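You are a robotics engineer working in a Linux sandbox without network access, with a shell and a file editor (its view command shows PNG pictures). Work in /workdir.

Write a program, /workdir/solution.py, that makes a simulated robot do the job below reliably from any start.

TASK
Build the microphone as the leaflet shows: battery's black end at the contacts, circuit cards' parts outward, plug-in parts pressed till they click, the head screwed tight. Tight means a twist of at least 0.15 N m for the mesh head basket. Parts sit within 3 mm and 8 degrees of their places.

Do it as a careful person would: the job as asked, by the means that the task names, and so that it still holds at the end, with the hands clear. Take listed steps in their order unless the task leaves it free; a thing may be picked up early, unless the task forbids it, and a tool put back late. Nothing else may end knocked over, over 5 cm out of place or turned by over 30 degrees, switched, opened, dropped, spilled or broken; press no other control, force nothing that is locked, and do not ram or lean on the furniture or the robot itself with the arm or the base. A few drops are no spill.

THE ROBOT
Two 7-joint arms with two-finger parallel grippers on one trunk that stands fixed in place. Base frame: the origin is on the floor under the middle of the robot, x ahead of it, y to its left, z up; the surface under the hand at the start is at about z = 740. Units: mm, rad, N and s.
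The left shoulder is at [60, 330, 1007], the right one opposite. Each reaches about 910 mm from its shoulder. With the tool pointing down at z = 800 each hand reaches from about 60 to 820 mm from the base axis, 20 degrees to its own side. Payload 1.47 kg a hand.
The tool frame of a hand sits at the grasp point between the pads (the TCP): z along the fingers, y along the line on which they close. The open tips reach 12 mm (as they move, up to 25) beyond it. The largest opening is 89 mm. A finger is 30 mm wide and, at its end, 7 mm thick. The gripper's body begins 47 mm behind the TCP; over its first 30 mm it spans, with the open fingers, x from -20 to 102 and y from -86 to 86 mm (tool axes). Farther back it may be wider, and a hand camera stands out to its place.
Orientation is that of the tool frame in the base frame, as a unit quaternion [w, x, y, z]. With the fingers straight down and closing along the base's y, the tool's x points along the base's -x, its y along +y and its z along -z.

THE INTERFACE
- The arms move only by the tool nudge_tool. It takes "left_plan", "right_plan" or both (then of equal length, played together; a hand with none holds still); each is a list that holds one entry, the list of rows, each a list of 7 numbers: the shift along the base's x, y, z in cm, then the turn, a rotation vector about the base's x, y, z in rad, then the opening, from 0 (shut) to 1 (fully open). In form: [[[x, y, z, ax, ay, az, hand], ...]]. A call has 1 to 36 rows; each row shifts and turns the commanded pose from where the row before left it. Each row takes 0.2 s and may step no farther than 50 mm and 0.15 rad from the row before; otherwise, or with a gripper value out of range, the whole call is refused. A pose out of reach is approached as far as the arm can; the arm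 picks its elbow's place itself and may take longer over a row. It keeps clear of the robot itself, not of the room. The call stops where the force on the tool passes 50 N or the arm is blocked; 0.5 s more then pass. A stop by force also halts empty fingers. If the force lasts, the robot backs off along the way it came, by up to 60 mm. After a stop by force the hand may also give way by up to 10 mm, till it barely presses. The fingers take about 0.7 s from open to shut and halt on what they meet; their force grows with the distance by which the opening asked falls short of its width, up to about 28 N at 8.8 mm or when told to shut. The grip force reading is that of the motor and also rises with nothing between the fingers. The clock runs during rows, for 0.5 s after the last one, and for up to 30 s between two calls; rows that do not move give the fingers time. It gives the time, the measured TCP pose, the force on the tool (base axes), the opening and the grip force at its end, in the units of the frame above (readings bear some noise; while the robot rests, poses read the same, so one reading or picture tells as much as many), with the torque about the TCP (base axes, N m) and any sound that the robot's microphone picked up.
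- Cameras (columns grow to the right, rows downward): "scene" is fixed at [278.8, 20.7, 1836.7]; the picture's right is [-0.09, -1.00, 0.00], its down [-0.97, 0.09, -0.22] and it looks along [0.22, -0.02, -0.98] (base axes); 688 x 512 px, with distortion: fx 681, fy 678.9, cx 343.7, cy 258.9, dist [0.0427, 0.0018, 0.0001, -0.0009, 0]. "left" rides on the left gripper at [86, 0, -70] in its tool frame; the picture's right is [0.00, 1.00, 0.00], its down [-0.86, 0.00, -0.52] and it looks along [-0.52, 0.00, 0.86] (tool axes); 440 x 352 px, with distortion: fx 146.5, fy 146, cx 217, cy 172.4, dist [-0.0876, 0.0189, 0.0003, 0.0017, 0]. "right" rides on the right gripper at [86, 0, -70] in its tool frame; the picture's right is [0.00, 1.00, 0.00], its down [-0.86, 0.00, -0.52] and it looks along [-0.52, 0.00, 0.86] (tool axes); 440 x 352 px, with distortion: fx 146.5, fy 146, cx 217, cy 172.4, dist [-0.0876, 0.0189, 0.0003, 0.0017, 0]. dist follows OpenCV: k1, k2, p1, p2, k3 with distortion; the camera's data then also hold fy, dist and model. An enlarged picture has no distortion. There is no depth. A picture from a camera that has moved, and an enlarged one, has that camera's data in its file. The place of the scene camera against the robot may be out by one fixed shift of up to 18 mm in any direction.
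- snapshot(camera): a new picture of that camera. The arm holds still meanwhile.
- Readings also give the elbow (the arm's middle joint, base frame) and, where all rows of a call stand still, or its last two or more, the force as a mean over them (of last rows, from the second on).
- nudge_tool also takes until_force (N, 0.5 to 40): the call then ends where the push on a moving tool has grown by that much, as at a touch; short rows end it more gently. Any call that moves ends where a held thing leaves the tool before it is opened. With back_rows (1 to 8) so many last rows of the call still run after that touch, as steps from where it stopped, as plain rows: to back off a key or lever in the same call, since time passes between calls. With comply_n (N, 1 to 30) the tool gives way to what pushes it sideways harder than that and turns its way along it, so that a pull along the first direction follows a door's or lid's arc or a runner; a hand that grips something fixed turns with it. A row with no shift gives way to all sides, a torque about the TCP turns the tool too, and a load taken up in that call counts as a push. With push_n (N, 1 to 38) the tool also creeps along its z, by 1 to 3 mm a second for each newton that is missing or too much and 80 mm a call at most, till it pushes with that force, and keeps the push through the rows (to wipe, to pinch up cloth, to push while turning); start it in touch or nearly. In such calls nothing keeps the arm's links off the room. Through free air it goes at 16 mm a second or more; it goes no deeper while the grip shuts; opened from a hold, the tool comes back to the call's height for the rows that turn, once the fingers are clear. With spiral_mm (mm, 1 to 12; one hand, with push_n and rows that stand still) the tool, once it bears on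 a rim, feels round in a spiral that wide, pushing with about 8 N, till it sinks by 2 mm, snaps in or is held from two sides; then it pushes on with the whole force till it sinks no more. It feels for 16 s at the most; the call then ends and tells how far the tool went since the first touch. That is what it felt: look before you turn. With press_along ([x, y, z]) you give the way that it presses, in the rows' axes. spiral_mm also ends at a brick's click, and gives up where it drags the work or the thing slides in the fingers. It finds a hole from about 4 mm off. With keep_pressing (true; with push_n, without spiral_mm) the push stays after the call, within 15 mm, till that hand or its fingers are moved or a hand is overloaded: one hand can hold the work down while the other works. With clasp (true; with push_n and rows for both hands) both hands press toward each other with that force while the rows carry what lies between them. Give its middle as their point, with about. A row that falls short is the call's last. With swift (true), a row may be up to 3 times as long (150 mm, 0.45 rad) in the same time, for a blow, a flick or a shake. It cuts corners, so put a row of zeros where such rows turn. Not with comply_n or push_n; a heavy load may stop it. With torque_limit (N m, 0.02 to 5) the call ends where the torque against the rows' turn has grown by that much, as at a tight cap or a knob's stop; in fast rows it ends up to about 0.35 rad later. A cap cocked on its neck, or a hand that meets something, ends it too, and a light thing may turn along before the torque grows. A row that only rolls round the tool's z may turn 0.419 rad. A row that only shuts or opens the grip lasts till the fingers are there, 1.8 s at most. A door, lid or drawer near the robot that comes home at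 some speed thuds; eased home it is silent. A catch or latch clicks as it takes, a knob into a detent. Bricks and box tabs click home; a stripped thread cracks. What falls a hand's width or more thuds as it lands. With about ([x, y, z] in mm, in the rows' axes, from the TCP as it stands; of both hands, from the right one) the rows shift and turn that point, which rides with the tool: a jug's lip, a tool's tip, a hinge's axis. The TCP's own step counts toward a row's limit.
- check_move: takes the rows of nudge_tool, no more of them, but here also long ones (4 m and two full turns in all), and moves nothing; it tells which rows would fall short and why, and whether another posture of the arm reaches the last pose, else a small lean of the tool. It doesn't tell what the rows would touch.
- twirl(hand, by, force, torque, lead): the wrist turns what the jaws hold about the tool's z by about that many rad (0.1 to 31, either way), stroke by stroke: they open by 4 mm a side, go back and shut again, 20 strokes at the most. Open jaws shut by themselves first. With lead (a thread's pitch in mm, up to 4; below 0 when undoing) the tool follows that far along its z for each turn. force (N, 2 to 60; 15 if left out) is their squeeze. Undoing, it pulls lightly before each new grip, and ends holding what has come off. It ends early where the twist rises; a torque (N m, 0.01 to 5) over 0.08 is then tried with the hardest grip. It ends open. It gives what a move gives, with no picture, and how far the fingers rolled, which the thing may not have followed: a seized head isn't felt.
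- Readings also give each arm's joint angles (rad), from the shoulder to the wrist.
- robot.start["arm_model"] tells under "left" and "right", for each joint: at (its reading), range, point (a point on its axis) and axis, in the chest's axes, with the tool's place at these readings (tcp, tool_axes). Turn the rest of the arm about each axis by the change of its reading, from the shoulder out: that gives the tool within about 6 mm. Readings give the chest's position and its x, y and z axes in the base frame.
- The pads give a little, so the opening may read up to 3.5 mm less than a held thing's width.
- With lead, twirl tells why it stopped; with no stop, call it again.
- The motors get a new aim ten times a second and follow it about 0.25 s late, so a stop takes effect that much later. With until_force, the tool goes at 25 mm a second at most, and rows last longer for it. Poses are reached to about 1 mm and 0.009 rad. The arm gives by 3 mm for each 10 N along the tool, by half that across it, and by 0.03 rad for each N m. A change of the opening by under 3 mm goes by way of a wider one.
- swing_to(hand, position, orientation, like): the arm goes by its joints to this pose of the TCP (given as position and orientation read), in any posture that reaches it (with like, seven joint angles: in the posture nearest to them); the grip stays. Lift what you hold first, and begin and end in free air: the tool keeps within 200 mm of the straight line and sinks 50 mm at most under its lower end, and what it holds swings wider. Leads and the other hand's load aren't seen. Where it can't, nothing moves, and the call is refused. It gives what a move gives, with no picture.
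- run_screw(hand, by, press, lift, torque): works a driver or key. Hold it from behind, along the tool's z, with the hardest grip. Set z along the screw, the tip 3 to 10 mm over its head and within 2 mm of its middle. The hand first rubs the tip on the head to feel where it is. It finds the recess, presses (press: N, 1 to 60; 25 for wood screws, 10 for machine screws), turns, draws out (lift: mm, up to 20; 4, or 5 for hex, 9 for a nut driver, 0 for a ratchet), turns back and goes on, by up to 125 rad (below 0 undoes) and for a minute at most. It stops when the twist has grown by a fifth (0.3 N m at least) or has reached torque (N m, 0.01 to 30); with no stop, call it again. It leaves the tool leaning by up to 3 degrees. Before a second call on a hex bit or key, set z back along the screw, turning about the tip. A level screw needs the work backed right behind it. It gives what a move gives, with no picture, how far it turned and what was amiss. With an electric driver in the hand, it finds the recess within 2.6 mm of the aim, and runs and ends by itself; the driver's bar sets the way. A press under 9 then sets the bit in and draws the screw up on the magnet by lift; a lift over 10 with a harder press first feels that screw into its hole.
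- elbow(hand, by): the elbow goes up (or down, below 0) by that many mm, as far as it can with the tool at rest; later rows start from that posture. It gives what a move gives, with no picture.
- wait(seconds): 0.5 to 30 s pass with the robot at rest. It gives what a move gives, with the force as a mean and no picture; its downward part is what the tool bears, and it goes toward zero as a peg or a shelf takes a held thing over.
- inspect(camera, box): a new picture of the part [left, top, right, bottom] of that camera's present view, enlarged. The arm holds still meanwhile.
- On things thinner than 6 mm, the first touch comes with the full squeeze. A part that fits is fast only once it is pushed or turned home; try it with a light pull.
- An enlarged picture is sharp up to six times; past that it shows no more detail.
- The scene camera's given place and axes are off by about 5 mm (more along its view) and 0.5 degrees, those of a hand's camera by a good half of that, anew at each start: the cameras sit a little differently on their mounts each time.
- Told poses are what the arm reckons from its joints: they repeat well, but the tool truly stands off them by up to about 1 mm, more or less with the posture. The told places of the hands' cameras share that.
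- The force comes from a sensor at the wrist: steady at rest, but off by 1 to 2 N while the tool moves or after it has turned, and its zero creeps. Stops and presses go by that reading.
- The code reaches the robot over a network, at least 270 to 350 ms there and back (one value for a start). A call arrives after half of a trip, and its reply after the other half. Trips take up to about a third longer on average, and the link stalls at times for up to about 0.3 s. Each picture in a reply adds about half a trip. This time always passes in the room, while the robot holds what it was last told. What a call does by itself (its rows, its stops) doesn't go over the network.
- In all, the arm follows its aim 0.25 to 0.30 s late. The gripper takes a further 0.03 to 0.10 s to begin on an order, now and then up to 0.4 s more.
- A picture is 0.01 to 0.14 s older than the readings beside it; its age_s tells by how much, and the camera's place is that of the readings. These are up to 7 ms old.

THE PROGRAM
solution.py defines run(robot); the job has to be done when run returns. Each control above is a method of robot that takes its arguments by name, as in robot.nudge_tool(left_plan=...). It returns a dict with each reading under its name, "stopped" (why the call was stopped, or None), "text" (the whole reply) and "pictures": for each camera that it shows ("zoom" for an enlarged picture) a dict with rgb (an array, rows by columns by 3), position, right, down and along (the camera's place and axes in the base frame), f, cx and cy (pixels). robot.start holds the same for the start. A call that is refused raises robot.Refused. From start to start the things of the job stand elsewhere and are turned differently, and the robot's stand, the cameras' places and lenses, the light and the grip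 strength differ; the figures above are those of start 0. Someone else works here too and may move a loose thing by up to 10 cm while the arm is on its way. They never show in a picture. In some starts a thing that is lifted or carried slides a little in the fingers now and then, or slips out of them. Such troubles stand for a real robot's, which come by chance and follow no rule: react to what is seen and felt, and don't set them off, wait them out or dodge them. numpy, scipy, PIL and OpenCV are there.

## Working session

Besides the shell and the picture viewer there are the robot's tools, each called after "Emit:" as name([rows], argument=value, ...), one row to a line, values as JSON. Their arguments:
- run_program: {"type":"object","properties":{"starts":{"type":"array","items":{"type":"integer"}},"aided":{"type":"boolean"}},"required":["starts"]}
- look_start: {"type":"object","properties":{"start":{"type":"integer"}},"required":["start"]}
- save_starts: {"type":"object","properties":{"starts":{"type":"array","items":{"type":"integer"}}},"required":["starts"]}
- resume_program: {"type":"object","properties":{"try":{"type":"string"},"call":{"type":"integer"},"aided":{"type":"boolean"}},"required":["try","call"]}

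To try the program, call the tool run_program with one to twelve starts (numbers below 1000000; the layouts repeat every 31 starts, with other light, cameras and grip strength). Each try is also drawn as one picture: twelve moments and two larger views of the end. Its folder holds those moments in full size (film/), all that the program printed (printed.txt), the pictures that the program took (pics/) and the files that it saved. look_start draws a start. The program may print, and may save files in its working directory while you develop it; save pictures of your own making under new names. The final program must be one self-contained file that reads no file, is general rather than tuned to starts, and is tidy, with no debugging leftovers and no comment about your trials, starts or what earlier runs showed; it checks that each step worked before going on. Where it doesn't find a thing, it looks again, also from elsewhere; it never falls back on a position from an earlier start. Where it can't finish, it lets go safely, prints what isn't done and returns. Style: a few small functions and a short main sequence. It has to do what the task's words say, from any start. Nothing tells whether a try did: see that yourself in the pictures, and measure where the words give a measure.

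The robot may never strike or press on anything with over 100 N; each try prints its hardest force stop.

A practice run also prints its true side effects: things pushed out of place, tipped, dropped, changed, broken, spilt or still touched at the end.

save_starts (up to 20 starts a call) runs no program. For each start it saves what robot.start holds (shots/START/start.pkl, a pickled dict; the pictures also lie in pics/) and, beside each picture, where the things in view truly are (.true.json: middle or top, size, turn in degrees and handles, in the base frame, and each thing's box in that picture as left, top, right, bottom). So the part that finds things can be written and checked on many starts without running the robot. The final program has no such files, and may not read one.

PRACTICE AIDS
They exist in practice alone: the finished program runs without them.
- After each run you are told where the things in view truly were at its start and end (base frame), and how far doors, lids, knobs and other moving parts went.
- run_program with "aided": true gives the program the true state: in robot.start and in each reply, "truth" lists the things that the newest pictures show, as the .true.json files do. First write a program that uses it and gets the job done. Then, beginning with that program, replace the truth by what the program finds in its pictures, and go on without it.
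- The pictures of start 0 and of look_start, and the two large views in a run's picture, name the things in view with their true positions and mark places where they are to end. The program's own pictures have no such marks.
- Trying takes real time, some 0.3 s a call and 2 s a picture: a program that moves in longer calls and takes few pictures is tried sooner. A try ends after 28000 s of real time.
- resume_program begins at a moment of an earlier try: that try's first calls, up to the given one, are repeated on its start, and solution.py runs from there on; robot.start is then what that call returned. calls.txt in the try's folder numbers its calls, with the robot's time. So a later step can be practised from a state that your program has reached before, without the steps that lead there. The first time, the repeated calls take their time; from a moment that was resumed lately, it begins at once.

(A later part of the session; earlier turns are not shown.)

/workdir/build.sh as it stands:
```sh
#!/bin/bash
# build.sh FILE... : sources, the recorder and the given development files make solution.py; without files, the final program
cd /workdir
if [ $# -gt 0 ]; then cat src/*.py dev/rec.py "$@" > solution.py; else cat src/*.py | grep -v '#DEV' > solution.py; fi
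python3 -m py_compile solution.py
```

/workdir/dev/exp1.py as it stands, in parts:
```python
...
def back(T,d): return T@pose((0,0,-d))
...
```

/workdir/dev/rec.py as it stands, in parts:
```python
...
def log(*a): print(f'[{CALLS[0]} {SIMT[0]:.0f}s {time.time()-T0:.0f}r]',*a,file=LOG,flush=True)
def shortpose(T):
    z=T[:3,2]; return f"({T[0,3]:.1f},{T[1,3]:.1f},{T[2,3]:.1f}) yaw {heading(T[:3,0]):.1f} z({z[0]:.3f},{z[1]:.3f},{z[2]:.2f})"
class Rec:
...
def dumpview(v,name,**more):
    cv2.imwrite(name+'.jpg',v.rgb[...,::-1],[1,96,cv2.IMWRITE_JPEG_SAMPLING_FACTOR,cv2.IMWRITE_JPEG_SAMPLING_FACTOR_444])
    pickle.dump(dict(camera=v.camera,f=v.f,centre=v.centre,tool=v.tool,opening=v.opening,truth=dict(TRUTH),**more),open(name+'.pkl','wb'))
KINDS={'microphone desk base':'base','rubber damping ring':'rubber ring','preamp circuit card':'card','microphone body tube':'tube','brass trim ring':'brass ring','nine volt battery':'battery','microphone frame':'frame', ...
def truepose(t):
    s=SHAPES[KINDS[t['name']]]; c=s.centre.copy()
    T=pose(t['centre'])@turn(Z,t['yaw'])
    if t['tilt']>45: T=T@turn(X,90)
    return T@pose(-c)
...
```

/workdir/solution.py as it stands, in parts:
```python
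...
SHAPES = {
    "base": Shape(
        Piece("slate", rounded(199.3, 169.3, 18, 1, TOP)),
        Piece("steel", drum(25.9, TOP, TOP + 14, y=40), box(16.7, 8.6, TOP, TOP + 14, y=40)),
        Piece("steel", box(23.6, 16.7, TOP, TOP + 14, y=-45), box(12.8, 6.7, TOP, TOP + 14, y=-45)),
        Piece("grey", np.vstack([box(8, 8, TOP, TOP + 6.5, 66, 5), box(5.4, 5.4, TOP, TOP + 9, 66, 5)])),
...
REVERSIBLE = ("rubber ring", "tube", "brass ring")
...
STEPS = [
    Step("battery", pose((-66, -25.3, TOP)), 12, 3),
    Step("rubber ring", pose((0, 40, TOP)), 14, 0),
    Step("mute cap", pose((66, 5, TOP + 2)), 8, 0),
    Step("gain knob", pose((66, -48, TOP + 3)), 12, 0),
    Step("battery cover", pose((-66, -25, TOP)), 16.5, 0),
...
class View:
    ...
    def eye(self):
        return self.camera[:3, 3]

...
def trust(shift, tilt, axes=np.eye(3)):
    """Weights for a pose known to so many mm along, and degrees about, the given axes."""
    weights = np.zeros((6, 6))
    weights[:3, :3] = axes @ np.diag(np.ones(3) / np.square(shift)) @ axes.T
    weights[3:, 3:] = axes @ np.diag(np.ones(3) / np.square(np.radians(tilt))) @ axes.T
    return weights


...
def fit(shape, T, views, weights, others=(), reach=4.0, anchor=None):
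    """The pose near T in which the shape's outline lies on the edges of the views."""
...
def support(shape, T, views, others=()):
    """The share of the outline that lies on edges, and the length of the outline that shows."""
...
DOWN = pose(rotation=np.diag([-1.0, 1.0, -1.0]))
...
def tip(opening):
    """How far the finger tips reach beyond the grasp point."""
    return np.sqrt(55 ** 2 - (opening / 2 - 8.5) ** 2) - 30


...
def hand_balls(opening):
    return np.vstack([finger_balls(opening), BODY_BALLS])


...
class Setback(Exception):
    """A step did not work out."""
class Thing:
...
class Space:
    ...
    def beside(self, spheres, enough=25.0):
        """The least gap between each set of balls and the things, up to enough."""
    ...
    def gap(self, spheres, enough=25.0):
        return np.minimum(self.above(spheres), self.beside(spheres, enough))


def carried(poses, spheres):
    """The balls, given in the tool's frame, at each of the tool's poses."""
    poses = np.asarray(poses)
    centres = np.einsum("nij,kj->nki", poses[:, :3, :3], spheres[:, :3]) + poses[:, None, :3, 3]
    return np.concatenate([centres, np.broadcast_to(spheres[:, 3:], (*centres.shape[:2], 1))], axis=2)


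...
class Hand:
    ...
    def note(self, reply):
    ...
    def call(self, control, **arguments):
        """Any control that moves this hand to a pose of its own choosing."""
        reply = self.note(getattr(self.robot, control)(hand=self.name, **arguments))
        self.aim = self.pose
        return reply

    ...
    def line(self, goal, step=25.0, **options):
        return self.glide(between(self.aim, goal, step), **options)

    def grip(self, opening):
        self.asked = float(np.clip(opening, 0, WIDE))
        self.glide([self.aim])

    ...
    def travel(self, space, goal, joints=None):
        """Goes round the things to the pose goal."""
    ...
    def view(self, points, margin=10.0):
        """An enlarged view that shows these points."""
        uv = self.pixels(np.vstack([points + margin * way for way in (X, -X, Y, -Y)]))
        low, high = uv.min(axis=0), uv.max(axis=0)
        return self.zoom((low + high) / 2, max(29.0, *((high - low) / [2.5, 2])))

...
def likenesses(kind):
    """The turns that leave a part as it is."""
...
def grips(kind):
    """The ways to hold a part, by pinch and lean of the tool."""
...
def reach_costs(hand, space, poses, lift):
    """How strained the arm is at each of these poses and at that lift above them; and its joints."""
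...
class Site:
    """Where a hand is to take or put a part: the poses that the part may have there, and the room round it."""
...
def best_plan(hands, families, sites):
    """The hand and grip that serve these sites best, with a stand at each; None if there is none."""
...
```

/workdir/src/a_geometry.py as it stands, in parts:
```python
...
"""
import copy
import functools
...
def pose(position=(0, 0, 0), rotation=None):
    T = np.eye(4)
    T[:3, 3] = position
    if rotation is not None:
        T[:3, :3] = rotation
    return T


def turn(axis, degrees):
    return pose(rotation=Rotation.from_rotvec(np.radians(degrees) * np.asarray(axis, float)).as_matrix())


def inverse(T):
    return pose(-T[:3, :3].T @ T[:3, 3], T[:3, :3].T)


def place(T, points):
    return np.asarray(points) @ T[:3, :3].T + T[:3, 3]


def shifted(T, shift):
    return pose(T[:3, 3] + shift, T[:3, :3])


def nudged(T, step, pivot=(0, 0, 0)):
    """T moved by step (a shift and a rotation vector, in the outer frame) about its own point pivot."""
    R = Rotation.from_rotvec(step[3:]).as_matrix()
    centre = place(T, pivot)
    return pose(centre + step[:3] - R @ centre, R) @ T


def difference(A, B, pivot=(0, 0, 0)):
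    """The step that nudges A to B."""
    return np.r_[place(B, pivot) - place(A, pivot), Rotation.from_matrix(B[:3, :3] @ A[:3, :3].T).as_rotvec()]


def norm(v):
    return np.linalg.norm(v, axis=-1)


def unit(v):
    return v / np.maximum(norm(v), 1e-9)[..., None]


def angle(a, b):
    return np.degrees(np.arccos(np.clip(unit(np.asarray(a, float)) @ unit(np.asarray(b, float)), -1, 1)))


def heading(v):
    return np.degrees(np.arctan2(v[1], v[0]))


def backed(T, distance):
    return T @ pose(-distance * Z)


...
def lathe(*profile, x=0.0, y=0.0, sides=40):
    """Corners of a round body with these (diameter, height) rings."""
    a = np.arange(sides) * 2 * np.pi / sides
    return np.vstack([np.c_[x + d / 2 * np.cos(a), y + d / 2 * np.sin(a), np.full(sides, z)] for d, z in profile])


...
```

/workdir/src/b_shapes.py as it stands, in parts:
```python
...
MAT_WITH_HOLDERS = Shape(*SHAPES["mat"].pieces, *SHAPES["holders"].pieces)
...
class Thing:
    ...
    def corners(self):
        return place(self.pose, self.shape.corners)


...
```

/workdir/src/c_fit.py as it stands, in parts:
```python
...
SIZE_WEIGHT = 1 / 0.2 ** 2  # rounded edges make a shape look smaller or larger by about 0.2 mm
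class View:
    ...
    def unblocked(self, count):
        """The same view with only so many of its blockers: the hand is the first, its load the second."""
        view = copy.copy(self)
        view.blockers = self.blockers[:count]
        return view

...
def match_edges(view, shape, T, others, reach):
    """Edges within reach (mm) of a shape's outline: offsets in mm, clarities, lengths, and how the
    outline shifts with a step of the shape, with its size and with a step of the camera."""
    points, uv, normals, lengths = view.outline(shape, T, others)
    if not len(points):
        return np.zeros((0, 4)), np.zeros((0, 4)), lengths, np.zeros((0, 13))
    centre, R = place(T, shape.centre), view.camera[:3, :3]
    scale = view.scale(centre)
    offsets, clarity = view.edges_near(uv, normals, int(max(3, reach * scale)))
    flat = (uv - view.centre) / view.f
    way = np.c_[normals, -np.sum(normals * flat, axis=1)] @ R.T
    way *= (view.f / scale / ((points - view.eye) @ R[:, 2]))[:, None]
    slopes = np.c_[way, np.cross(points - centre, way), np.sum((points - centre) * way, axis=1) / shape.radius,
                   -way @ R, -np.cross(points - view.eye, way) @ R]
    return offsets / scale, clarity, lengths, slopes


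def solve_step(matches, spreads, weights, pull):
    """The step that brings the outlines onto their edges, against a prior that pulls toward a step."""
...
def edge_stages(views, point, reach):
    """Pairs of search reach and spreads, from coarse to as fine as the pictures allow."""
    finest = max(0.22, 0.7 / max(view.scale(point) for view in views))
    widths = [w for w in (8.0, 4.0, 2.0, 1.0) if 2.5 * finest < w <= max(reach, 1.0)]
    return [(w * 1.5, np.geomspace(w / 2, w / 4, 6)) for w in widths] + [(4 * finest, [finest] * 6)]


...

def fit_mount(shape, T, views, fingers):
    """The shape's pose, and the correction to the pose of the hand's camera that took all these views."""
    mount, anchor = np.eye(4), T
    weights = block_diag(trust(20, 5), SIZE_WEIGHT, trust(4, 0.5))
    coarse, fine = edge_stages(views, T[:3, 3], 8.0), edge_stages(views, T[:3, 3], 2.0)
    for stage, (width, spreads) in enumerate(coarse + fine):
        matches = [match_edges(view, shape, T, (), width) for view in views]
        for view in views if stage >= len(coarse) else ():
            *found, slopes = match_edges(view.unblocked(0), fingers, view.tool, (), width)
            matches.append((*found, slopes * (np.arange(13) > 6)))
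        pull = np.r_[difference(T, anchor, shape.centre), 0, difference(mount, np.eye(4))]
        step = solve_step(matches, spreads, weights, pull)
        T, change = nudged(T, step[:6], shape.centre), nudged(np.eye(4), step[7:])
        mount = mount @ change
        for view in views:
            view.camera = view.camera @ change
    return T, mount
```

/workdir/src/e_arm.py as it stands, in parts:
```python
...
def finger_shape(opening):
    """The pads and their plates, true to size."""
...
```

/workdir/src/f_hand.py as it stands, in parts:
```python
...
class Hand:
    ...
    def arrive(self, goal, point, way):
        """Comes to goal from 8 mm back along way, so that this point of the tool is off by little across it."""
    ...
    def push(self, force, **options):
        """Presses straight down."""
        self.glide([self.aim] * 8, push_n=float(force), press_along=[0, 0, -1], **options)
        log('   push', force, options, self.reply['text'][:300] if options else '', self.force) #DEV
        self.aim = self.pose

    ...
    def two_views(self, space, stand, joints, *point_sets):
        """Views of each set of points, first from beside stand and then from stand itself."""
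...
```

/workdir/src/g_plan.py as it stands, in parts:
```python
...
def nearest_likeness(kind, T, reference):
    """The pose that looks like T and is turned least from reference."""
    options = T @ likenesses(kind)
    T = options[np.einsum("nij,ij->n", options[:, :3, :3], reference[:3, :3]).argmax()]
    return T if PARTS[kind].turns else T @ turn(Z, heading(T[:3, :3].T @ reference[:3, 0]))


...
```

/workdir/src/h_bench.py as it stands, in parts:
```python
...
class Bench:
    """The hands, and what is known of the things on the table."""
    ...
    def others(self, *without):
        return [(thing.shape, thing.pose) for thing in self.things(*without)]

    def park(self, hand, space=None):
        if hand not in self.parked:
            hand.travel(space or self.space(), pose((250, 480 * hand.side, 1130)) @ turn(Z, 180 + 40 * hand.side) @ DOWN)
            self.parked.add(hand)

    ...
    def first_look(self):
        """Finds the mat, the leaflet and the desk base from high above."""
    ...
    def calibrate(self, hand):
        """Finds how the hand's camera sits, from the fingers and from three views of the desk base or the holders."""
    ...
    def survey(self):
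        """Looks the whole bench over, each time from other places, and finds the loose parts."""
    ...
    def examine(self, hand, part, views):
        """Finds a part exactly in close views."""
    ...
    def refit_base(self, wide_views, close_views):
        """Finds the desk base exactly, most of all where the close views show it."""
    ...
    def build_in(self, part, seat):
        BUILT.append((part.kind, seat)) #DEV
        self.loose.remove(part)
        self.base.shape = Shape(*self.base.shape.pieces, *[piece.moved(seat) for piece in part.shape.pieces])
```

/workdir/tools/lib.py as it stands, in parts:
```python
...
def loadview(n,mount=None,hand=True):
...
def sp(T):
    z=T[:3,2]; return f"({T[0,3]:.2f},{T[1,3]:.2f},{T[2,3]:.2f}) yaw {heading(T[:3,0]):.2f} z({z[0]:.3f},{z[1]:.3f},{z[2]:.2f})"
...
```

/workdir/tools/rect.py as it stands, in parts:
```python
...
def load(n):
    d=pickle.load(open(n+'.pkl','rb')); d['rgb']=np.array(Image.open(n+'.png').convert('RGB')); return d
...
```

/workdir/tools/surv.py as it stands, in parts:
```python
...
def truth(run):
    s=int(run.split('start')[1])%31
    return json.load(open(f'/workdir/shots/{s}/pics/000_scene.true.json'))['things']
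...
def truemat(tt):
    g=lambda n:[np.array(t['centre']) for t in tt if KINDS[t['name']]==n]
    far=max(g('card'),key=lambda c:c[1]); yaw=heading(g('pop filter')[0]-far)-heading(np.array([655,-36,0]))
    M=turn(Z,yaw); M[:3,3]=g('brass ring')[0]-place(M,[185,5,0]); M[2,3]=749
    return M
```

```bash
cd /workdir && cat > src/i_job.py <<'E'


# ---------------------------------------------------------------- taking and putting

PRESS = 20  # N with which parts are pressed home
TWIST = 0.25  # N m with which the basket is screwed tight


def stand_off(space, goal, opening):
    """The nearest pose behind goal in which the open hand is clear of everything."""
    options = [backed(goal, distance) for distance in range(20, 130, 8)]
    return options[np.argmax(space.beside(carried(options, hand_balls(opening))) > 8)]


def check_hold(hand, width):
    """Sees where the part sits in the fingers now."""
    part, closing = hand.load, hand.pose[:3, 1]
    foot = part.corners[part.shape.corners[:, 2] < 20]
    views = [hand.view(points).unblocked(1) for points in (part.corners, foot)[:1 + (part.shape.radius > 35)]]
    level = unit(np.cross(closing, Z + 0.01 * X))
    axes, pivot = np.c_[level, closing, np.cross(level, closing)], place(hand.pose, (tip(width) - 6) * Z) - part.centre
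    steady = fit(part.shape, part.pose, views, trust((0.4, 0.3, 0.5), (0.6, 1.5, 0.6), axes, pivot), reach=2.0)
    slid = fit(part.shape, part.pose, views, trust((1, 0.3, 4), (0.6, 10, 0.6), axes, pivot), reach=8.0)
    shares = [support(part.shape, T, views)[0] for T in (steady, slid)]
    log('hold', np.round(shares, 2), hand.opening, *[difference(hand.grasp, inverse(hand.pose) @ T, part.shape.centre) * [1, 1, 1, 57, 57, 57] for T in (steady, slid)]) #DEV
    dumpview(views[0], 'hold_%d' % CALLS[0], kind=part.kind, T=steady, T1=slid, T0=part.pose) #DEV
    if max(shares) < 0.25 or not -4.5 < hand.opening - width < 3:
        raise Setback("the %s is not held well" % part.kind)
    part.pose = slid if shares[1] > shares[0] + 0.08 else steady
    hand.grasp = inverse(hand.pose) @ part.pose


def take(bench, part, plan):
    """Looks at the part and picks it up; False if it lies otherwise than the plan had it."""
    hand, seen, opening = bench.use(plan.hand), part.pose, plan.take.opening
    hand.asked = opening
    stand = stand_off(bench.space(), plan.take.pose, opening)
    bench.examine(hand, part, *hand.two_views(bench.space(), stand, plan.take.joints, part.corners))
    change, goal = difference(seen, part.pose, part.shape.centre), part.pose @ inverse(seen) @ plan.take.pose
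    if norm(change[:3]) > 4 or norm(change[3:]) > 0.1 or bench.space(part).gap(carried([goal], hand_balls(opening))) < -0.5:
        return False
    stand = stand_off(bench.space(), goal, opening)
    hand.arrive(stand, tip(plan.width) * Z, goal[:3, 2])
    hand.line(shifted(hand.aim, goal[:3, 3] - stand[:3, 3]), 6, until_force=6)
    log('at part', difference(goal, hand.pose)[:3], hand.force) #DEV
    if norm(hand.pose[:3, 3] - goal[:3, 3]) > 2.5:
        raise Setback("the fingers did not get round the %s" % part.kind)
    planned = inverse(goal) @ part.pose
    play = difference(planned, inverse(hand.pose) @ part.pose, place(inverse(planned), tip(plan.width) * Z))
    hand.grip(0)
    if not -4.5 < hand.opening - plan.width < 3:
        raise Setback("the fingers did not close on the %s" % part.kind)
    hand.load, hand.grasp = part, nudged(planned, play * [1, 0, 1, 0, 1, 0], place(inverse(planned), tip(plan.width) * Z))
    if not hand.line(shifted(hand.aim, 22 * Z), 6, until_force=8) and hand.reply["stopped"]:
        raise Setback("the %s did not come free" % part.kind)
    check_hold(hand, plan.width)
    return True


def let_go(hand, opening):
    """Opens the fingers and draws them back."""
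    part, hand.load = hand.load, None
    hand.grip(opening)
    depth = tip(opening) - place(inverse(hand.pose), part.corners)[:, 2].min() if part else 20
    hand.line(backed(hand.aim, np.clip(depth, 0, 50) + 20), 12)


def height_above(bench, part, seat):
    return (inverse(bench.base.pose @ seat) @ part.pose)[2, 3]


def clear_height(bench, part, seat):
    """How far above its seat a part must hang to clear what is built."""
    points = place(inverse(seat), bench.base.shape.points)
    return points[norm(points[:, :2]) < norm(part.shape.corners[:, :2]).max() + 3, 2].max()


def feel_home(bench, hand, step, seat):
    """Lowers the held part from just above its first touch and presses it; tells whether it went home."""
    part = hand.load
    left = lambda: height_above(bench, part, seat) - step.drop
    hand.line(shifted(hand.aim, -(left() + 1) * Z), 4, until_force=4)
    log('touch: left %.1f of %.1f' % (left(), step.entry - step.drop), hand.force) #DEV
    heard = hand.reply.get("heard")
    if left() > max(2.5, step.entry - step.drop - 3.5):
        dumpview(hand.view(part.corners), 'touch_%d' % CALLS[0], kind=part.kind, T=part.pose) #DEV
        hand.push(PRESS if not step.drop else 10, spiral_mm=3)
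    elif not step.drop or left() > 2.5:
        hand.push(PRESS if not step.drop else 10)
    log('pushed: left %.1f' % left(), hand.force, difference(bench.base.pose @ seat, part.pose) * [1, 1, 1, 57, 57, 57]) #DEV
    return left() < 2.5


def insert(bench, step, plan):
    """Carries the held part to its place and sets it in; gives its seat."""
    hand, part, base = plan.hand, plan.hand.load, bench.base
    seat = shifted(inverse(base.pose) @ plan.put.pose @ inverse(plan.grip), -step.drop * Z)
    seat = step.seat @ nearest_likeness(part.kind, np.eye(4), inverse(step.seat) @ seat)
    above = lambda height: base.pose @ shifted(seat, height * Z) @ inverse(hand.grasp)
    clear = clear_height(bench, part, step.seat)
    site = place(step.seat, lathe((min(part.shape.size[0], 50) + 10, step.entry)))
    for attempt in range(3):
        wide, close = hand.two_views(bench.space(), above(clear + 14), plan.put.joints,
                                     place(base.pose, SHAPES["base"].corners), place(base.pose, site))
        check_hold(hand, plan.width)
        bench.refit_base(wide, close)
        hand.line(above(clear + 11))
        hand.arrive(above(clear + 3), place(hand.grasp @ inverse(seat), step.seat[:3, 3]), -Z)
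        if feel_home(bench, hand, step, seat):
            let_go(hand, plan.put.opening)
            return seat
        hand.line(shifted(hand.pose, (clear + 14 - height_above(bench, part, seat)) * Z), 6, until_force=10)
    raise Setback("the %s does not go in" % part.kind)


def check_seat(bench, hand, part, seat):
    """Sees whether a part sits in its place."""
    base = bench.base
    views = [hand.view(part.corners)]
    wide = [hand.view(place(base.pose, SHAPES["base"].corners))]
    base.pose = fit(base.shape, base.pose, wide + views, trust((2, 2, 0.3), (0.1, 0.1, 1)), bench.others(base), 2.0)
    T = fit(part.shape, base.pose @ seat, views, trust((0.4, 0.4, 4), 2), bench.others(part), 4.0)
    share, off = support(part.shape, T, views, bench.others(part))[0], difference(base.pose @ seat, T, part.shape.centre)
    log('SEAT', part.kind, '%.2f' % share, off * [1, 1, 1, 57, 57, 57], truthrel(part.kind, seat)) #DEV
    dumpview(views[0], 'seat_%d' % CALLS[0], kind=part.kind, T=T) #DEV


def screw_tight(bench):
    """Screws the basket down from above."""
    space = bench.space()
    tools = np.array([bench.base.pose @ pose((0, 40, 142 + 50)) @ turn(Z, yaw) @ DOWN for yaw in range(0, 360, 15)])
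    options = [(hand, *reach_costs(hand, space, tools, 50)) for hand in bench.hands]
    hand, costs, joints = min(options, key=lambda option: option[1].min())
    k = np.argmin(costs + 0.2 * joints[:, 6] ** 2)
    bench.use(hand).asked = 70
    hand.travel(space, backed(tools[k], 50), joints[k])
    hand.arrive(tools[k], np.zeros(3), -Z)
    for _ in range(3):
        reply = hand.call("twirl", by=25.0, force=15, torque=TWIST, lead=2.0)
        log('twirl', reply['text'], shortpose(hand.pose), truthrel('basket', STEPS[-2].seat)) #DEV
        hand.view(hand.pose[None, :3, 3], 60); log(truthrel('basket', STEPS[-2].seat), TRUTH.get('microphone desk base')) #DEV
        if "twist" in reply["text"]:
            break
    let_go(hand, 70)


def build(bench, step):
    part = next(part for part in bench.loose if part.kind == step.kind)
    for attempt in range(4):
        if part.pose is None:
            bench.survey()
            continue
        space, likes = bench.space(part), likenesses(part.kind)
        seat = shifted(bench.base.pose @ step.seat, step.drop * Z)
        plan = best_plan(bench.hands, grips(part.kind), [
            Site(space, part.pose @ likes, 45, (20, 12, 6)),
            Site(space, seat @ likes[:24], clear_height(bench, part, step.seat) - step.drop + 15, (8,))])
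        if plan is None:
            raise Setback("no hand can bring the %s to its place" % part.kind)
        log('=====', part.kind, plan.hand.name, '%.1f' % plan.cost, plan.width, place(plan.grip, [0, 0, tip(plan.width)]), 'lean %.0f' % angle(plan.grip[:3, 2], -Z), plan.take.opening) #DEV
        if take(bench, part, plan):
            seat = insert(bench, step, plan)
            check_seat(bench, plan.hand, part, seat)
            bench.build_in(part, seat)
            if step.kind == "basket":
                screw_tight(bench)
            return
    raise Setback("the %s could not be taken" % part.kind)


def prepare(robot):
    bench = Bench(robot)
    bench.first_look()
    for hand in sorted(bench.hands, key=lambda hand: -norm(hand.arm.shoulder - bench.base.centre)):
        bench.calibrate(hand)
    bench.survey()
    return bench
E
cat >> dev/rec.py <<'E'
BUILT=[]
def truthof(kind): return [t for n,l in TRUTH.items() for t in l if KINDS.get(n)==kind]
def offtruth(p):
    ts=truthof(p.kind)
    if p.pose is None: return ' NONE'
    if not ts: return ''
    t=min(ts,key=lambda t:norm(p.centre-t['centre'])); e=norm(p.centre-t['centre']); dt=angle(p.pose[:3,2],Z)
    if p.kind in REVERSIBLE: dt=min(dt,180-dt)
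    return f" (BAD e{e:.0f} t{dt-t['tilt']:.0f})" if e>4 or abs(dt-t['tilt'])>7 else ''
def truthrel(kind,seat):
    b=truthof('base')
    if not b or not truthof(kind): return ''
    B=truepose(b[0]); S=B@seat; c=place(S,SHAPES[kind].centre); t=min(truthof(kind),key=lambda t:norm(c-t['centre']))
    return f"TRUE off {t['centre']-c} yaw {(t['yaw']-heading(S[:3,0])+45)%90-45:.0f} tilt {t['tilt']} foot {t['foot_top_z'][0]-B[2,3]:.0f}"
def save_state(bench,k):
    """all of the bench as plain data"""
    th=lambda t:(t.kind,t.pose,t.quality)
    d=dict(step=k,base=bench.base.pose,holders=bench.holders.pose,leaflet=bench.leaflet.pose,loose=[th(t) for t in bench.loose],built=BUILT,surveys=bench.surveys,
           parked=[h.name for h in bench.parked],hands=[dict(mount=h.mount,white=h.white,aim=h.aim,asked=h.asked) for h in bench.hands],start=START[0],calls=CALLS[0])
    pickle.dump(d,open(f'state_{k}.pkl','wb')); log('STATE',k,'at call',CALLS[0])
START=[None]
def load_state(robot,path):
    d=pickle.load(open(path,'rb')); now=robot.start; START[0]=robot.start=d['start']; CALLS[0]=d['calls']
    b=Bench(robot); b.base.pose,b.holders.pose,b.leaflet.pose,b.surveys=d['base'],d['holders'],d['leaflet'],d['surveys']
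    b.loose=[Thing(k,T) for k,T,q in d['loose']]; b.parked={h for h in b.hands if h.name in d['parked']}
    for kind,seat in d['built']: t=Thing(kind); b.loose.append(t); b.build_in(t,seat)
    now=robot.wait(seconds=0.5)
    for h,e in zip(b.hands,d['hands']): h.__dict__.update(e); h.note(now)
    return b,d['step']
E
cat > dev/exp2.py <<'E'
def run(robot):
    robot=Rec(robot)
    try:
        if RESUME: bench,first=load_state(robot,RESUME)
        else: START[0]={k:v for k,v in robot.start.items() if k!='truth'}; bench,first=prepare(robot),0
        for k,step in list(enumerate(STEPS))[first:UPTO]:
            save_state(bench,k); build(bench,step)
        for h in bench.hands: bench.park(h)
    except Exception as e: log(traceback.format_exc()[-1500:]); print('FAILED',repr(e)[:200])
RESUME=None; UPTO=15
E
sed -i 's/^import copy$/import os; os.environ["OMP_NUM_THREADS"] = os.environ["OPENBLAS_NUM_THREADS"] = "1" #DEV\nimport copy/' src/a_geometry.py
./build.sh dev/exp2.py && python3 -c "
import time;t=time.time()
import solution as s;print(time.time()-t)
for k in s.PARTS:
    if k!='base': t=time.time(); g=s.grips(k); print(k,len(g),'%.1f'%min(f.costs.min() for f in g),'%.1fs'%(time.time()-t),end=' | ')
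"
```

```text
1.0652744770050049
battery 30 0.2 0.2s | rubber ring 15 0.3 0.1s | mute cap 15 0.2 0.1s | gain knob 15 0.4 0.1s | battery cover 30 0.2 0.2s | frame 30 0.8 0.3s | card 60 0.2 0.3s | tube 15 0.3 0.1s | deck 132 0.7 1.4s | saddle 30 0.2 0.2s | capsule 30 0.2 0.2s | brass ring 15 0.6 0.1s | basket 15 0.2 0.1s | pop filter 32 0.9 0.4s | 
```

Emit:
run_program(starts=[4,0], aided=true)

```text
start 4: the program ran to its end; ended at 293 s after 175 calls; force stops 0; side effects: none; picture: runs/013_start4/film.png
truly, at the start (base frame, mm): microphone desk base middle [550.0, -60.0, 768.0], turned -90.0 degrees; rubber damping ring middle [681.0, 29.0, 756.0], turned -124.0 degrees; preamp circuit card middle [631.0, 200.0, 780.0], turned -90.0 degrees; preamp circuit card middle [631.0, 275.0, 780.0], turned -90.0 degrees; microphone body tube middle [389.0, 312.0, 785.0], turned -124.0 degrees; brass trim ring middle [535.0, -245.0, 765.0], turned -90.0 degrees; nine volt battery middle [576.0, 158.0, 758.0], turned -166.0 degrees; microphone frame middle [343.0, 207.0, 796.0], turned -172.0 degrees; capsule deck middle [384.0, 79.0, 758.0], turned -15.0 degrees; capsule saddle middle [643.0, 316.0, 761.0], turned 25.0 degrees; microphone capsule middle [680.0, 205.0, 754.0], turned 137.0 degrees; mesh head basket middle [452.0, -258.0, 785.0], turned -107.0 degrees; battery cover middle [426.0, 167.0, 760.0], turned 129.0 degrees; gain knob middle [331.0, -155.0, 749.0], turned 116.0 degrees; mute button cap middle [532.0, -448.0, 756.0], turned 123.0 degrees; pop filter middle [595.0, -380.0, 850.0], turned -90.0 degrees
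truly, at the end (base frame, mm): microphone desk base middle [550.0, -60.0, 768.0], turned -90.0 degrees; rubber damping ring middle [590.0, -59.0, 780.0], turned -154.0 degrees; preamp circuit card middle [631.0, 200.0, 780.0], turned -90.0 degrees; preamp circuit card middle [631.0, 275.0, 780.0], turned -90.0 degrees; microphone body tube middle [389.0, 312.0, 785.0], turned -124.0 degrees; brass trim ring middle [535.0, -245.0, 765.0], turned -90.0 degrees; nine volt battery middle [524.0, 7.0, 782.0], turned -90.0 degrees; microphone frame middle [343.0, 207.0, 796.0], turned -172.0 degrees; capsule deck middle [384.0, 79.0, 758.0], turned -15.0 degrees; microphone capsule middle [680.0, 205.0, 754.0], turned 137.0 degrees; mesh head basket middle [452.0, -258.0, 785.0], turned -107.0 degrees; battery cover middle [426.0, 167.0, 760.0], turned 129.0 degrees; gain knob middle [331.0, -155.0, 749.0], turned 116.0 degrees; mute button cap middle [555.0, -126.0, 783.0], turned 180.0 degrees; pop filter middle [595.0, -380.0, 850.0], turned -90.0 degrees; microphone kit board middle [530.0, -60.0, 754.0], turned -90.0 degrees
FAILED Setback('the gain knob is not where it was seen')

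start 0: the program ran to its end; ended at 95 s after 87 calls; force stops 0; side effects: none; picture: runs/013_start0/film.png
truly, at the start (base frame, mm): microphone desk base middle [500.0, -10.0, 768.0], turned -90.0 degrees; rubber damping ring middle [308.0, 77.0, 754.0], turned 61.0 degrees; preamp circuit card middle [581.0, 250.0, 780.0], turned -90.0 degrees; preamp circuit card middle [581.0, 325.0, 780.0], turned -90.0 degrees; microphone body tube middle [644.0, 73.0, 785.0], turned -28.0 degrees; brass trim ring middle [485.0, -195.0, 765.0], turned -90.0 degrees; nine volt battery middle [343.0, 239.0, 758.0], turned -82.0 degrees; microphone frame middle [473.0, 184.0, 771.0], turned -78.0 degrees; capsule deck middle [504.0, 329.0, 758.0], turned -23.0 degrees; capsule saddle middle [643.0, 302.0, 761.0], turned 135.0 degrees; microphone capsule middle [349.0, 0.0, 754.0], turned -88.0 degrees; mesh head basket middle [625.0, -208.0, 785.0], turned 132.0 degrees; battery cover middle [308.0, 369.0, 759.0], turned -52.0 degrees; gain knob middle [386.0, 154.0, 758.0], turned -176.0 degrees; mute button cap middle [297.0, 0.0, 747.0], turned -103.0 degrees; pop filter middle [545.0, -330.0, 850.0], turned -90.0 degrees
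truly, at the end (base frame, mm): microphone desk base middle [500.0, -10.0, 768.0], turned -90.0 degrees; rubber damping ring middle [308.0, 77.0, 754.0], turned 61.0 degrees; preamp circuit card middle [581.0, 250.0, 780.0], turned -90.0 degrees; preamp circuit card middle [581.0, 325.0, 780.0], turned -90.0 degrees; microphone body tube middle [644.0, 73.0, 785.0], turned -28.0 degrees; brass trim ring middle [485.0, -195.0, 765.0], turned -90.0 degrees; nine volt battery middle [343.0, 239.0, 758.0], turned -82.0 degrees; microphone frame middle [473.0, 184.0, 771.0], turned -78.0 degrees; capsule deck middle [504.0, 329.0, 758.0], turned -23.0 degrees; capsule saddle middle [643.0, 302.0, 761.0], turned 135.0 degrees; microphone capsule middle [349.0, 0.0, 754.0], turned -88.0 degrees; mesh head basket middle [625.0, -208.0, 785.0], turned 132.0 degrees; battery cover middle [308.0, 369.0, 759.0], turned -52.0 degrees; gain knob middle [386.0, 154.0, 758.0], turned -176.0 degrees; mute button cap middle [297.0, 0.0, 747.0], turned -103.0 degrees; pop filter middle [545.0, -330.0, 850.0], turned -90.0 degrees
FAILED Setback('no hand can bring the battery to its place')
```

```bash
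cd /workdir && cut -c1-330 runs/013_start4/log.txt | grep -v "arrive miss\|^  " ; head -12 runs/013_start0/log.txt | cut -c1-400
```

```text
[36 8s 35r] base found 0.8145727112793605 (546.6,-59.3,747.9) yaw -89.8 z(0.005,0.014,1.00)
[43 53s 46r] calib left base 3 (550.2,-59.7,748.3) yaw -89.1 z(-0.000,0.001,1.00) [ 0.31 -1.4  -5.5  -0.14  0.56 -0.78]
[50 72s 57r] calib right base 3 (549.5,-59.4,748.7) yaw -90.3 z(0.002,-0.001,1.00) [ 3.02  0.68 -0.58  0.19 -0.37  0.46]
[87 84s 87r] survey base (0.4648121306996421, 3144.801744523697) (549.4,-59.9,748.7) yaw -90.2 z(0.002,-0.001,1.00) mat (529.3,-58.4,749.2) yaw -90.2 z(0.000,0.002,1.00)
[87 84s 137r] survey battery 0.45 rubber ring 0.79 mute cap 0.81 gain knob 0.68 (BAD e408 t83) battery cover 0.92 frame 0.03 NONE card 0.15 card 0.12 tube 0.69 deck 0.83 saddle 0.82 capsule 0.63 brass ring 0.42 (BAD e492 t14) basket 0.37 (BAD e6 t0) pop filter 0.56
[87 84s 137r] STATE 0 at call 87
[87 84s 139r] ===== battery left 2.0 26.4 [ 0.   13.5  12.86] lean 15 46.4
[92 144s 155r] examine battery ['1805/0.38', '1802/0.38', '815/0.23', '806/0.23', '177/0.07'] (576.2,157.9,749.5) yaw -164.8 z(-0.009,0.019,1.00) [-0.76 -0.14  0.64 -1.3  -0.24  0.05]
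[95 150s 159r] at part [-0.11  0.31  0.38] [ 0.2  0.2 -0.1]
[98 153s 162r] hold [0.77 0.78] 26.5 [-0.13  0.04 -0.03  0.17  0.59 -0.34] [-0.21  0.05  0.05  0.16  0.75 -0.34]
[105 163s 171r] hold [0.75 0.76] 26.5 [-0.02 -0.02  0.    0.1   0.16 -0.14] [-0.14 -0.02  0.1   0.1   0.13 -0.14]
[105 163s 171r] refit base 0.6906936192717015 [ 2.12  1.1  -0.6   0.07 -0.04  0.99]
[105 163s 171r]     local (0.7934150043122848, 496.21858035610546) [-0.25  0.01 -0.03] (551.3,-58.8,748.1) yaw -89.2 z(0.001,-0.002,1.00)
[108 169s 174r] touch: left -1.5 of 6.0 [ 0.6 -0.7 -0.8]
[108 169s 174r] pushed: left -1.5 [ 0.6 -0.7 -0.8] [ 0.12  0.23  4.49  0.33  0.05 -0.19]
[112 171s 177r] SEAT battery 0.80 [ 0.11  0.23  0.71  0.09 -1.86 -0.27] TRUE off [-0.65  1.    1.8 ] yaw -0 tilt 0 foot 25
[112 171s 177r] STATE 1 at call 112
[112 171s 185r] ===== rubber ring left 1.1 43.7 [0. 0. 4.] lean 0 63.7
[116 187s 194r] examine rubber ring ['3916/0.62', '3906/0.62'] (682.4,30.0,748.6) yaw 2.5 z(-0.003,0.011,1.00) [-1.22 -1.28 -0.47 -0.41 -0.51  0.01]
[120 194s 198r] at part [ 0.   -0.72 -0.34] [0.3 0.1 0.1]
[123 198s 203r] hold [0.77 0.85] 43.2 [ 0.09 -0.06 -0.12  0.06 -0.3   0.01] [ 0.61 -0.06 -0.66  0.07 -0.23  0.01]
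[130 205s 211r] hold [0.81 0.87] 43.2 [ 0.11 -0.05 -0.11  0.05  0.01  0.1 ] [ 0.57 -0.05 -0.59  0.05  0.09  0.1 ]
[130 205s 211r] refit base 0.6096724030609322 [ 0.16 -1.47 -0.42  0.03 -0.01 -0.25]
[130 205s 211r]     local (0.7899527122626654, 340.7852301809946) [0.66 0.1  0.44] (551.7,-60.0,748.2) yaw -89.4 z(-0.001,-0.002,1.00)
[136 214s 217r]     nudge_tool {'until_force': 4} {'stopped': 'stopped in row 3 (left hand): the force on the tool changed by as much as was asked; the c'}
[136 214s 217r] touch: left 13.5 of 14.0 [-0.3  0.4  0.2]
[138 219s 224r]     nudge_tool {'push_n': 20.0, 'press_along': [0, 0, -1], 'spiral_mm': 3} {'stopped': 'stopped in row 8 (left hand): it sank and bears again, or is held from two sides; the comm', 'the left tool went since the first touch': [-1.4, 1.1, -13.5]}
[138 219s 224r]    push 20 {'spiral_mm': 3} t: 219.2
left_position: [590.2, -59.1, 798.9]
left_orientation: [0.001, 0.71, -0.704, -0.001]
left_wrist_force: [-0.6, -0.4, 0.5]
left_mean force: [-2.5, 1.21, 7.29]
left_wrist_torque: [0.01, -0.01, 0.0]
left_opening: 43.2
left_finger_force: 21.5
left_joint angles: [0.73, 0.836, -0.141, 1.309, 0.126 [-0.6 -0.4  0.5]
[138 219s 224r] pushed: left -0.1 [-0.6 -0.4  0.5] [-1.47  0.91 -0.13 -0.05  0.11 -0.24]
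[142 223s 228r] SEAT rubber ring 0.88 [-0.11 -0.02  1.54  0.12  0.14  0.11] TRUE off [0.  1.  1.5] yaw -34 tilt 0 foot 25
[142 223s 228r] STATE 2 at call 142
[142 223s 229r] ===== mute cap right 0.6 17.8 [ 0.   -0.02  7.32] lean 15 37.8
[147 238s 238r] examine mute cap ['1259/0.64', '1259/0.64', '861/0.48', '905/0.41', '843/0.44', '433/0.22'] (530.8,-447.5,749.0) yaw 33.6 z(0.005,-0.000,1.00) [ 1.5  -0.7  -0.84  0.4   0.08  1.25]
[152 247s 242r] at part [ 0.46 -0.06  0.45] [ 0.   0.4 -0.2]
[155 250s 245r] hold [0.87 0.88] 17.9 [-0.28  0.03 -0.34 -0.05  0.21  0.05] [-0.28  0.03 -0.38 -0.05  0.41  0.05]
[162 260s 256r] hold [0.93 0.93] 17.9 [-0.09 -0.01 -0.01  0.04 -0.04 -0.06] [-0.13 -0.01  0.03  0.03  0.32 -0.05]
[162 260s 256r] refit base 0.4391241897561742 [-1.42  0.39  0.72 -0.16  0.36 -0.99]
[162 260s 256r]     local (0.5752478652035309, 197.269441078116) [-0.42  0.57  0.01] (548.9,-59.2,748.6) yaw -90.2 z(0.002,0.003,1.00)
[165 266s 260r]     nudge_tool {'until_force': 4} {'stopped': 'stopped in row 3 (right hand): the force on the tool changed by as much as was asked; the '}
[165 266s 260r] touch: left 2.2 of 7.0 [ 1.1 -2.2  0.4]
[166 268s 264r]     nudge_tool {'push_n': 20.0, 'press_along': [0, 0, -1]} {'heard': 'snap'}
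[166 268s 264r]    push 20 {}  [-7.8 -6.5 20.1]
[166 268s 264r] pushed: left 0.5 [-7.8 -6.5 20.1] [ 1.13 -1.15  0.52  0.02 -0.17  0.09]
[170 271s 268r] SEAT mute cap 0.96 [ 0.18 -0.03  0.63 -0.26  0.19  0.11] TRUE off [0.   0.   1.65] yaw 0 tilt 0 foot 27
[170 271s 268r] STATE 3 at call 170
[170 271s 277r] ===== gain knob left 4.4 25.3 [ 0.   -4.87 12.43] lean 60 45.3
[175 292s 287r] examine gain knob ['0/0.00'] (575.6,180.9,761.2) yaw 13.6 z(0.223,-0.966,0.13) [ 4.19  0.79  0.72 -0.22 -0.51 -3.38]
[175 292s 287r] Traceback (most recent call last):
<run_path>.Setback: the gain knob is not where it was seen

[36 8s 35r] base found 0.8261292412717176 (496.5,-8.0,747.6) yaw -90.1 z(0.001,-0.010,1.00)
[43 50s 46r] calib left base 3 (499.7,-10.1,748.7) yaw -90.2 z(-0.000,-0.001,1.00) [ 0.6  -3.34 -2.38 -0.22 -0.01  0.13]
[50 69s 57r] calib right base 3 (501.4,-10.6,748.0) yaw -90.0 z(-0.000,-0.001,1.00) [ 1.62 -1.12 -0.71 -0.28  0.22 -0.49]
[87 79s 84r] survey base (0.33859500101103296, 3570.7250701271714) (499.5,-7.8,748.1) yaw -89.9 z(-0.000,-0.001,1.00) mat (479.8,-9.1,749.1) yaw -89.8 z(0.000,0.000,1.00)
[87 79s 90r] base found 0.8447935362288972 (497.6,-9.1,748.0) yaw -90.3 z(0.005,-0.009,1.00)
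[87 79s 138r] survey battery 0.43 rubber ring 0.73 mute cap 0.74 gain knob 0.61 battery cover 0.70 frame 0.46 card 0.17 card 0.12 tube 0.57 deck 0.79 (BAD e2 t180) saddle 0.77 capsule 0.54 brass ring 0.34 (BAD e448 t89) basket 0.45 (BAD e7 t2) pop filter 0.52
[87 79s 138r] STATE 0 at call 87
[87 79s 141r] Traceback (most recent call last):
  File "solution.py", line 1828, in run
    save_state(bench,k); build(bench,step)
                         ~~~~~^^^^^^^^^^^^
  File "solution.py", line 1734, in build
```

```bash
cd /workdir && ls runs/013_start4 | grep over; python3 -c "
import cv2,numpy as np
a=cv2.imread('runs/013_start4/over_left_69.jpg');b=cv2.imread('runs/013_start4/over_right_87.jpg')
cv2.imwrite('view/a.png',cv2.resize(np.hstack([a,b])[200:],None,fx=.7,fy=.7,interpolation=cv2.INTER_AREA))"
```

```text
over_left_19.jpg
over_left_19.pkl
over_left_70.jpg
over_left_70.pkl
over_right_36.jpg
over_right_36.pkl
over_right_87.jpg
over_right_87.pkl[ WARN:0@0.014] global loadsave.cpp:275 findDecoder imread_('runs/013_start4/over_left_69.jpg'): can't open/read file: check file path/integrity
Traceback (most recent call last):
  File "<string>", line 4, in <module>
    cv2.imwrite('view/a.png',cv2.resize(np.hstack([a,b])[200:],None,fx=.7,fy=.7,interpolation=cv2.INTER_AREA))
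                                        ~~~~~~~~~^^^^^^^
ValueError: all the input arrays must have same number of dimensions, but the array at index 0 has 1 dimension(s) and the array at index 1 has 3 dimension(s)
```

```bash
cd /workdir && python3 -c "
import cv2,numpy as np
a=cv2.imread('runs/013_start4/over_left_70.jpg');b=cv2.imread('runs/013_start4/over_right_87.jpg')
cv2.imwrite('view/a.png',cv2.resize(np.hstack([a,b])[300:],None,fx=.65,fy=.65,interpolation=cv2.INTER_AREA))"
```

```text
(no output)
```

View /workdir/view/a.png

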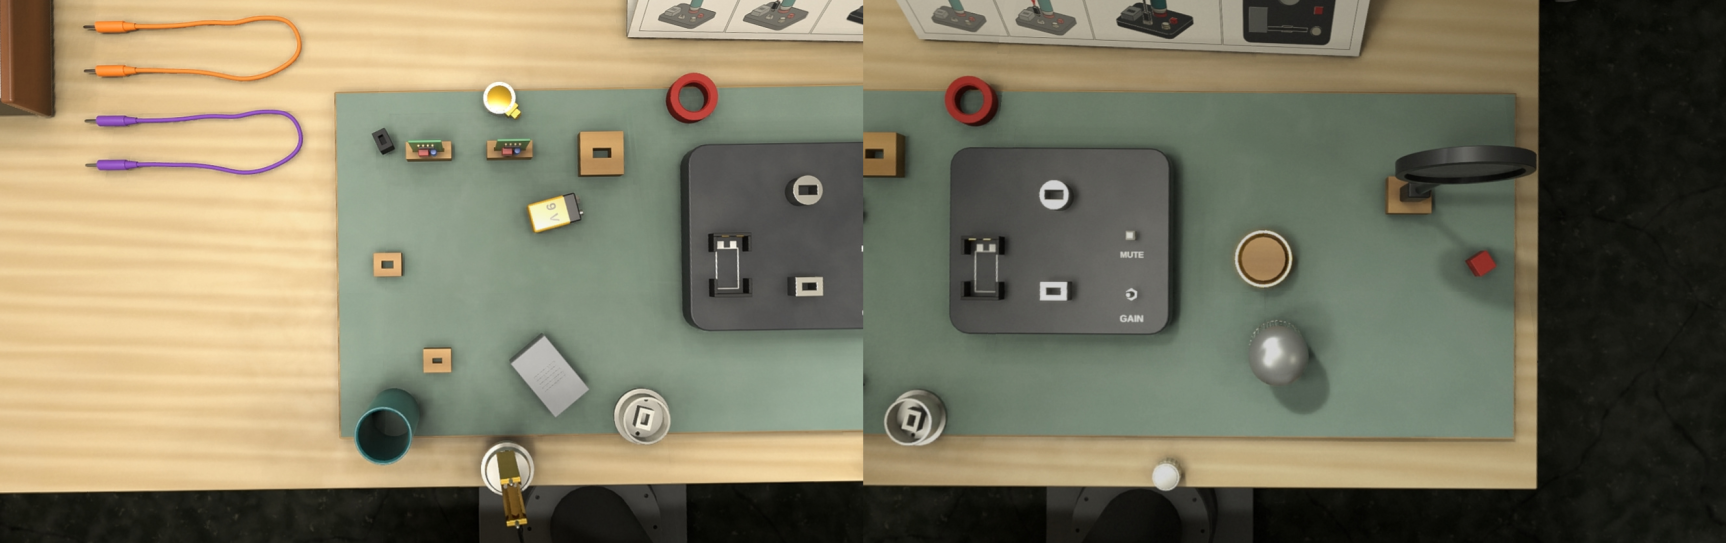

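```bash
cd /workdir && export OMP_NUM_THREADS=1 OPENBLAS_NUM_THREADS=1; python3 - <<'E'
s=open('src/c_fit.py').read()
s=s.replace('''    centre, R = place(T, shape.centre), view.camera[:3, :3]
''','''    centre, R, tool_axes = place(T, shape.centre), view.camera[:3, :3], view.tool[:3, :3]
''').replace("-way @ R, -np.cross(points - view.eye, way) @ R]","-way @ tool_axes, -np.cross(points - view.eye, way) @ tool_axes]")
s=s.replace("with its size and with a step of the camera.","with its size and with a step of the camera in the tool's axes.")
a=s.index('def fit_mount')
s=s[:a]+'''def fit_mount(shape, T, views, fingers):
    """The shape's pose, and the step (in the tool's axes) that corrects the camera that took all these views.

    The fingers are seen too, and the arm's told pose may be off a little in each view.
    """
    anchor, given, count = T, [view.camera for view in views], len(views)
    steps = np.zeros((count + 1, 6))
    weights = block_diag(trust(20, (0.4, 0.4, 5)), SIZE_WEIGHT, trust(3, 0.35), *[trust(0.5, 0.05)] * count)
    coarse, fine = edge_stages(views, T[:3, 3], 8.0), edge_stages(views, T[:3, 3], 2.0)
    for stage, (width, spreads) in enumerate(coarse + fine):
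        matches = []
        for k, view in enumerate(views):
            *found, slopes = match_edges(view, shape, T, (), width)
            matches.append((*found, np.c_[slopes, np.kron(np.eye(count)[k], slopes[:, 7:])]))
            if stage >= len(coarse):
                bare = view.unblocked(0)
                bare.camera = remounted(given[k], view.tool, steps[0])
                *found, slopes = match_edges(bare, fingers, view.tool, (), width)
                matches.append((*found, np.c_[slopes * (np.arange(13) > 6), np.zeros((len(slopes), 6 * count))]))
        step = solve_step(matches, spreads, weights, np.r_[difference(T, anchor, shape.centre), 0, -steps.ravel()])
        T, steps = nudged(T, step[:6], shape.centre), steps + step[7:].reshape(-1, 6)
        for view, camera, own in zip(views, given, steps[1:]):
            view.camera = remounted(camera, view.tool, steps[0] + own)
    return T, steps[0]


def remounted(camera, tool, step):
    return tool @ nudged(inverse(tool) @ camera, step)
'''
open('src/c_fit.py','w').write(s)
E
cat > /tmp/cal.py <<'E'
exec(open('/workdir/tools/surv.py').read())
for run in sys.argv[1:]:
  cs=sorted(glob.glob(run+'/calib_*.pkl'),key=lambda n:int(n.split('_')[-1][:-4]))
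  tt=truth(run); B=truepose([t for t in tt if KINDS[t['name']]=='base'][0]); B[2,3]=749
  for name,files in (('left',cs[:3]),('right',cs[3:])):
    for use in (0,1):
        vs=[loadview(f[:-4]) for f in files]+[loadview(sorted(glob.glob(run+f'/over_{name}_*.pkl'))[0][:-4])][:use]
        T,st=fit_mount(SHAPES['base'],B,vs,finger_shape(88.8))
        o=loadview(sorted(glob.glob(run+f'/over_{name}_*.pkl'))[0][:-4]); o.camera=remounted(o.camera,o.tool,st)
        M=fit(MAT_WITH_HOLDERS,truemat(tt),[o],trust(9,2),reach=8)
        print(run[-3:],name,use,sp(T),st*[1,1,1,57,57,57],'| mat',sp(M))
E
python3 /tmp/cal.py runs/013_start4 runs/013_start0
```

```text
rt4 left 0 (550.69,-59.27,747.71) yaw -89.80 z(-0.003,-0.002,1.00) [ 3.75  1.65 -4.03 -0.01 -0.06 -0.24] | mat (531.32,-58.13,747.26) yaw -89.87 z(-0.002,-0.003,1.00)
rt4 left 1 (550.62,-59.15,747.63) yaw -89.92 z(-0.003,-0.002,1.00) [ 3.82  1.78 -4.   -0.04 -0.1  -0.14] | mat (530.52,-58.31,747.26) yaw -89.97 z(-0.001,-0.003,1.00)
rt4 right 0 (549.68,-59.81,748.29) yaw -89.78 z(-0.000,0.001,1.00) [-0.28  2.   -0.7   0.08  0.17  0.02] | mat (527.78,-60.24,747.93) yaw -89.80 z(0.003,0.002,1.00)
rt4 right 1 (549.47,-59.60,748.35) yaw -90.07 z(0.001,0.001,1.00) [-0.33  2.59 -0.76  0.12  0.19  0.32] | mat (528.87,-59.77,748.33) yaw -90.08 z(0.003,0.000,1.00)
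rt0 left 0 (500.25,-9.64,747.56) yaw -90.07 z(-0.004,-0.003,1.00) [ 3.47  0.45 -0.7  -0.    0.07  0.09] | mat (479.74,-8.71,747.55) yaw -90.15 z(-0.003,-0.004,1.00)
rt0 left 1 (500.22,-9.60,747.50) yaw -90.08 z(-0.003,-0.004,1.00) [ 3.48  0.35 -0.72 -0.04  0.08  0.07] | mat (479.91,-8.98,747.72) yaw -90.14 z(-0.003,-0.003,1.00)
rt0 right 0 (501.14,-10.62,748.85) yaw -90.42 z(0.000,-0.001,1.00) [ 1.17  2.13  0.18 -0.02 -0.46 -0.14] | mat (479.75,-9.33,748.70) yaw -90.31 z(0.009,0.002,1.00)
rt0 right 1 (501.03,-10.30,749.13) yaw -90.52 z(0.001,0.001,1.00) [ 1.11  2.36  0.15 -0.04 -0.43 -0.  ] | mat (480.50,-9.30,748.75) yaw -90.45 z(0.009,0.002,1.00)
```

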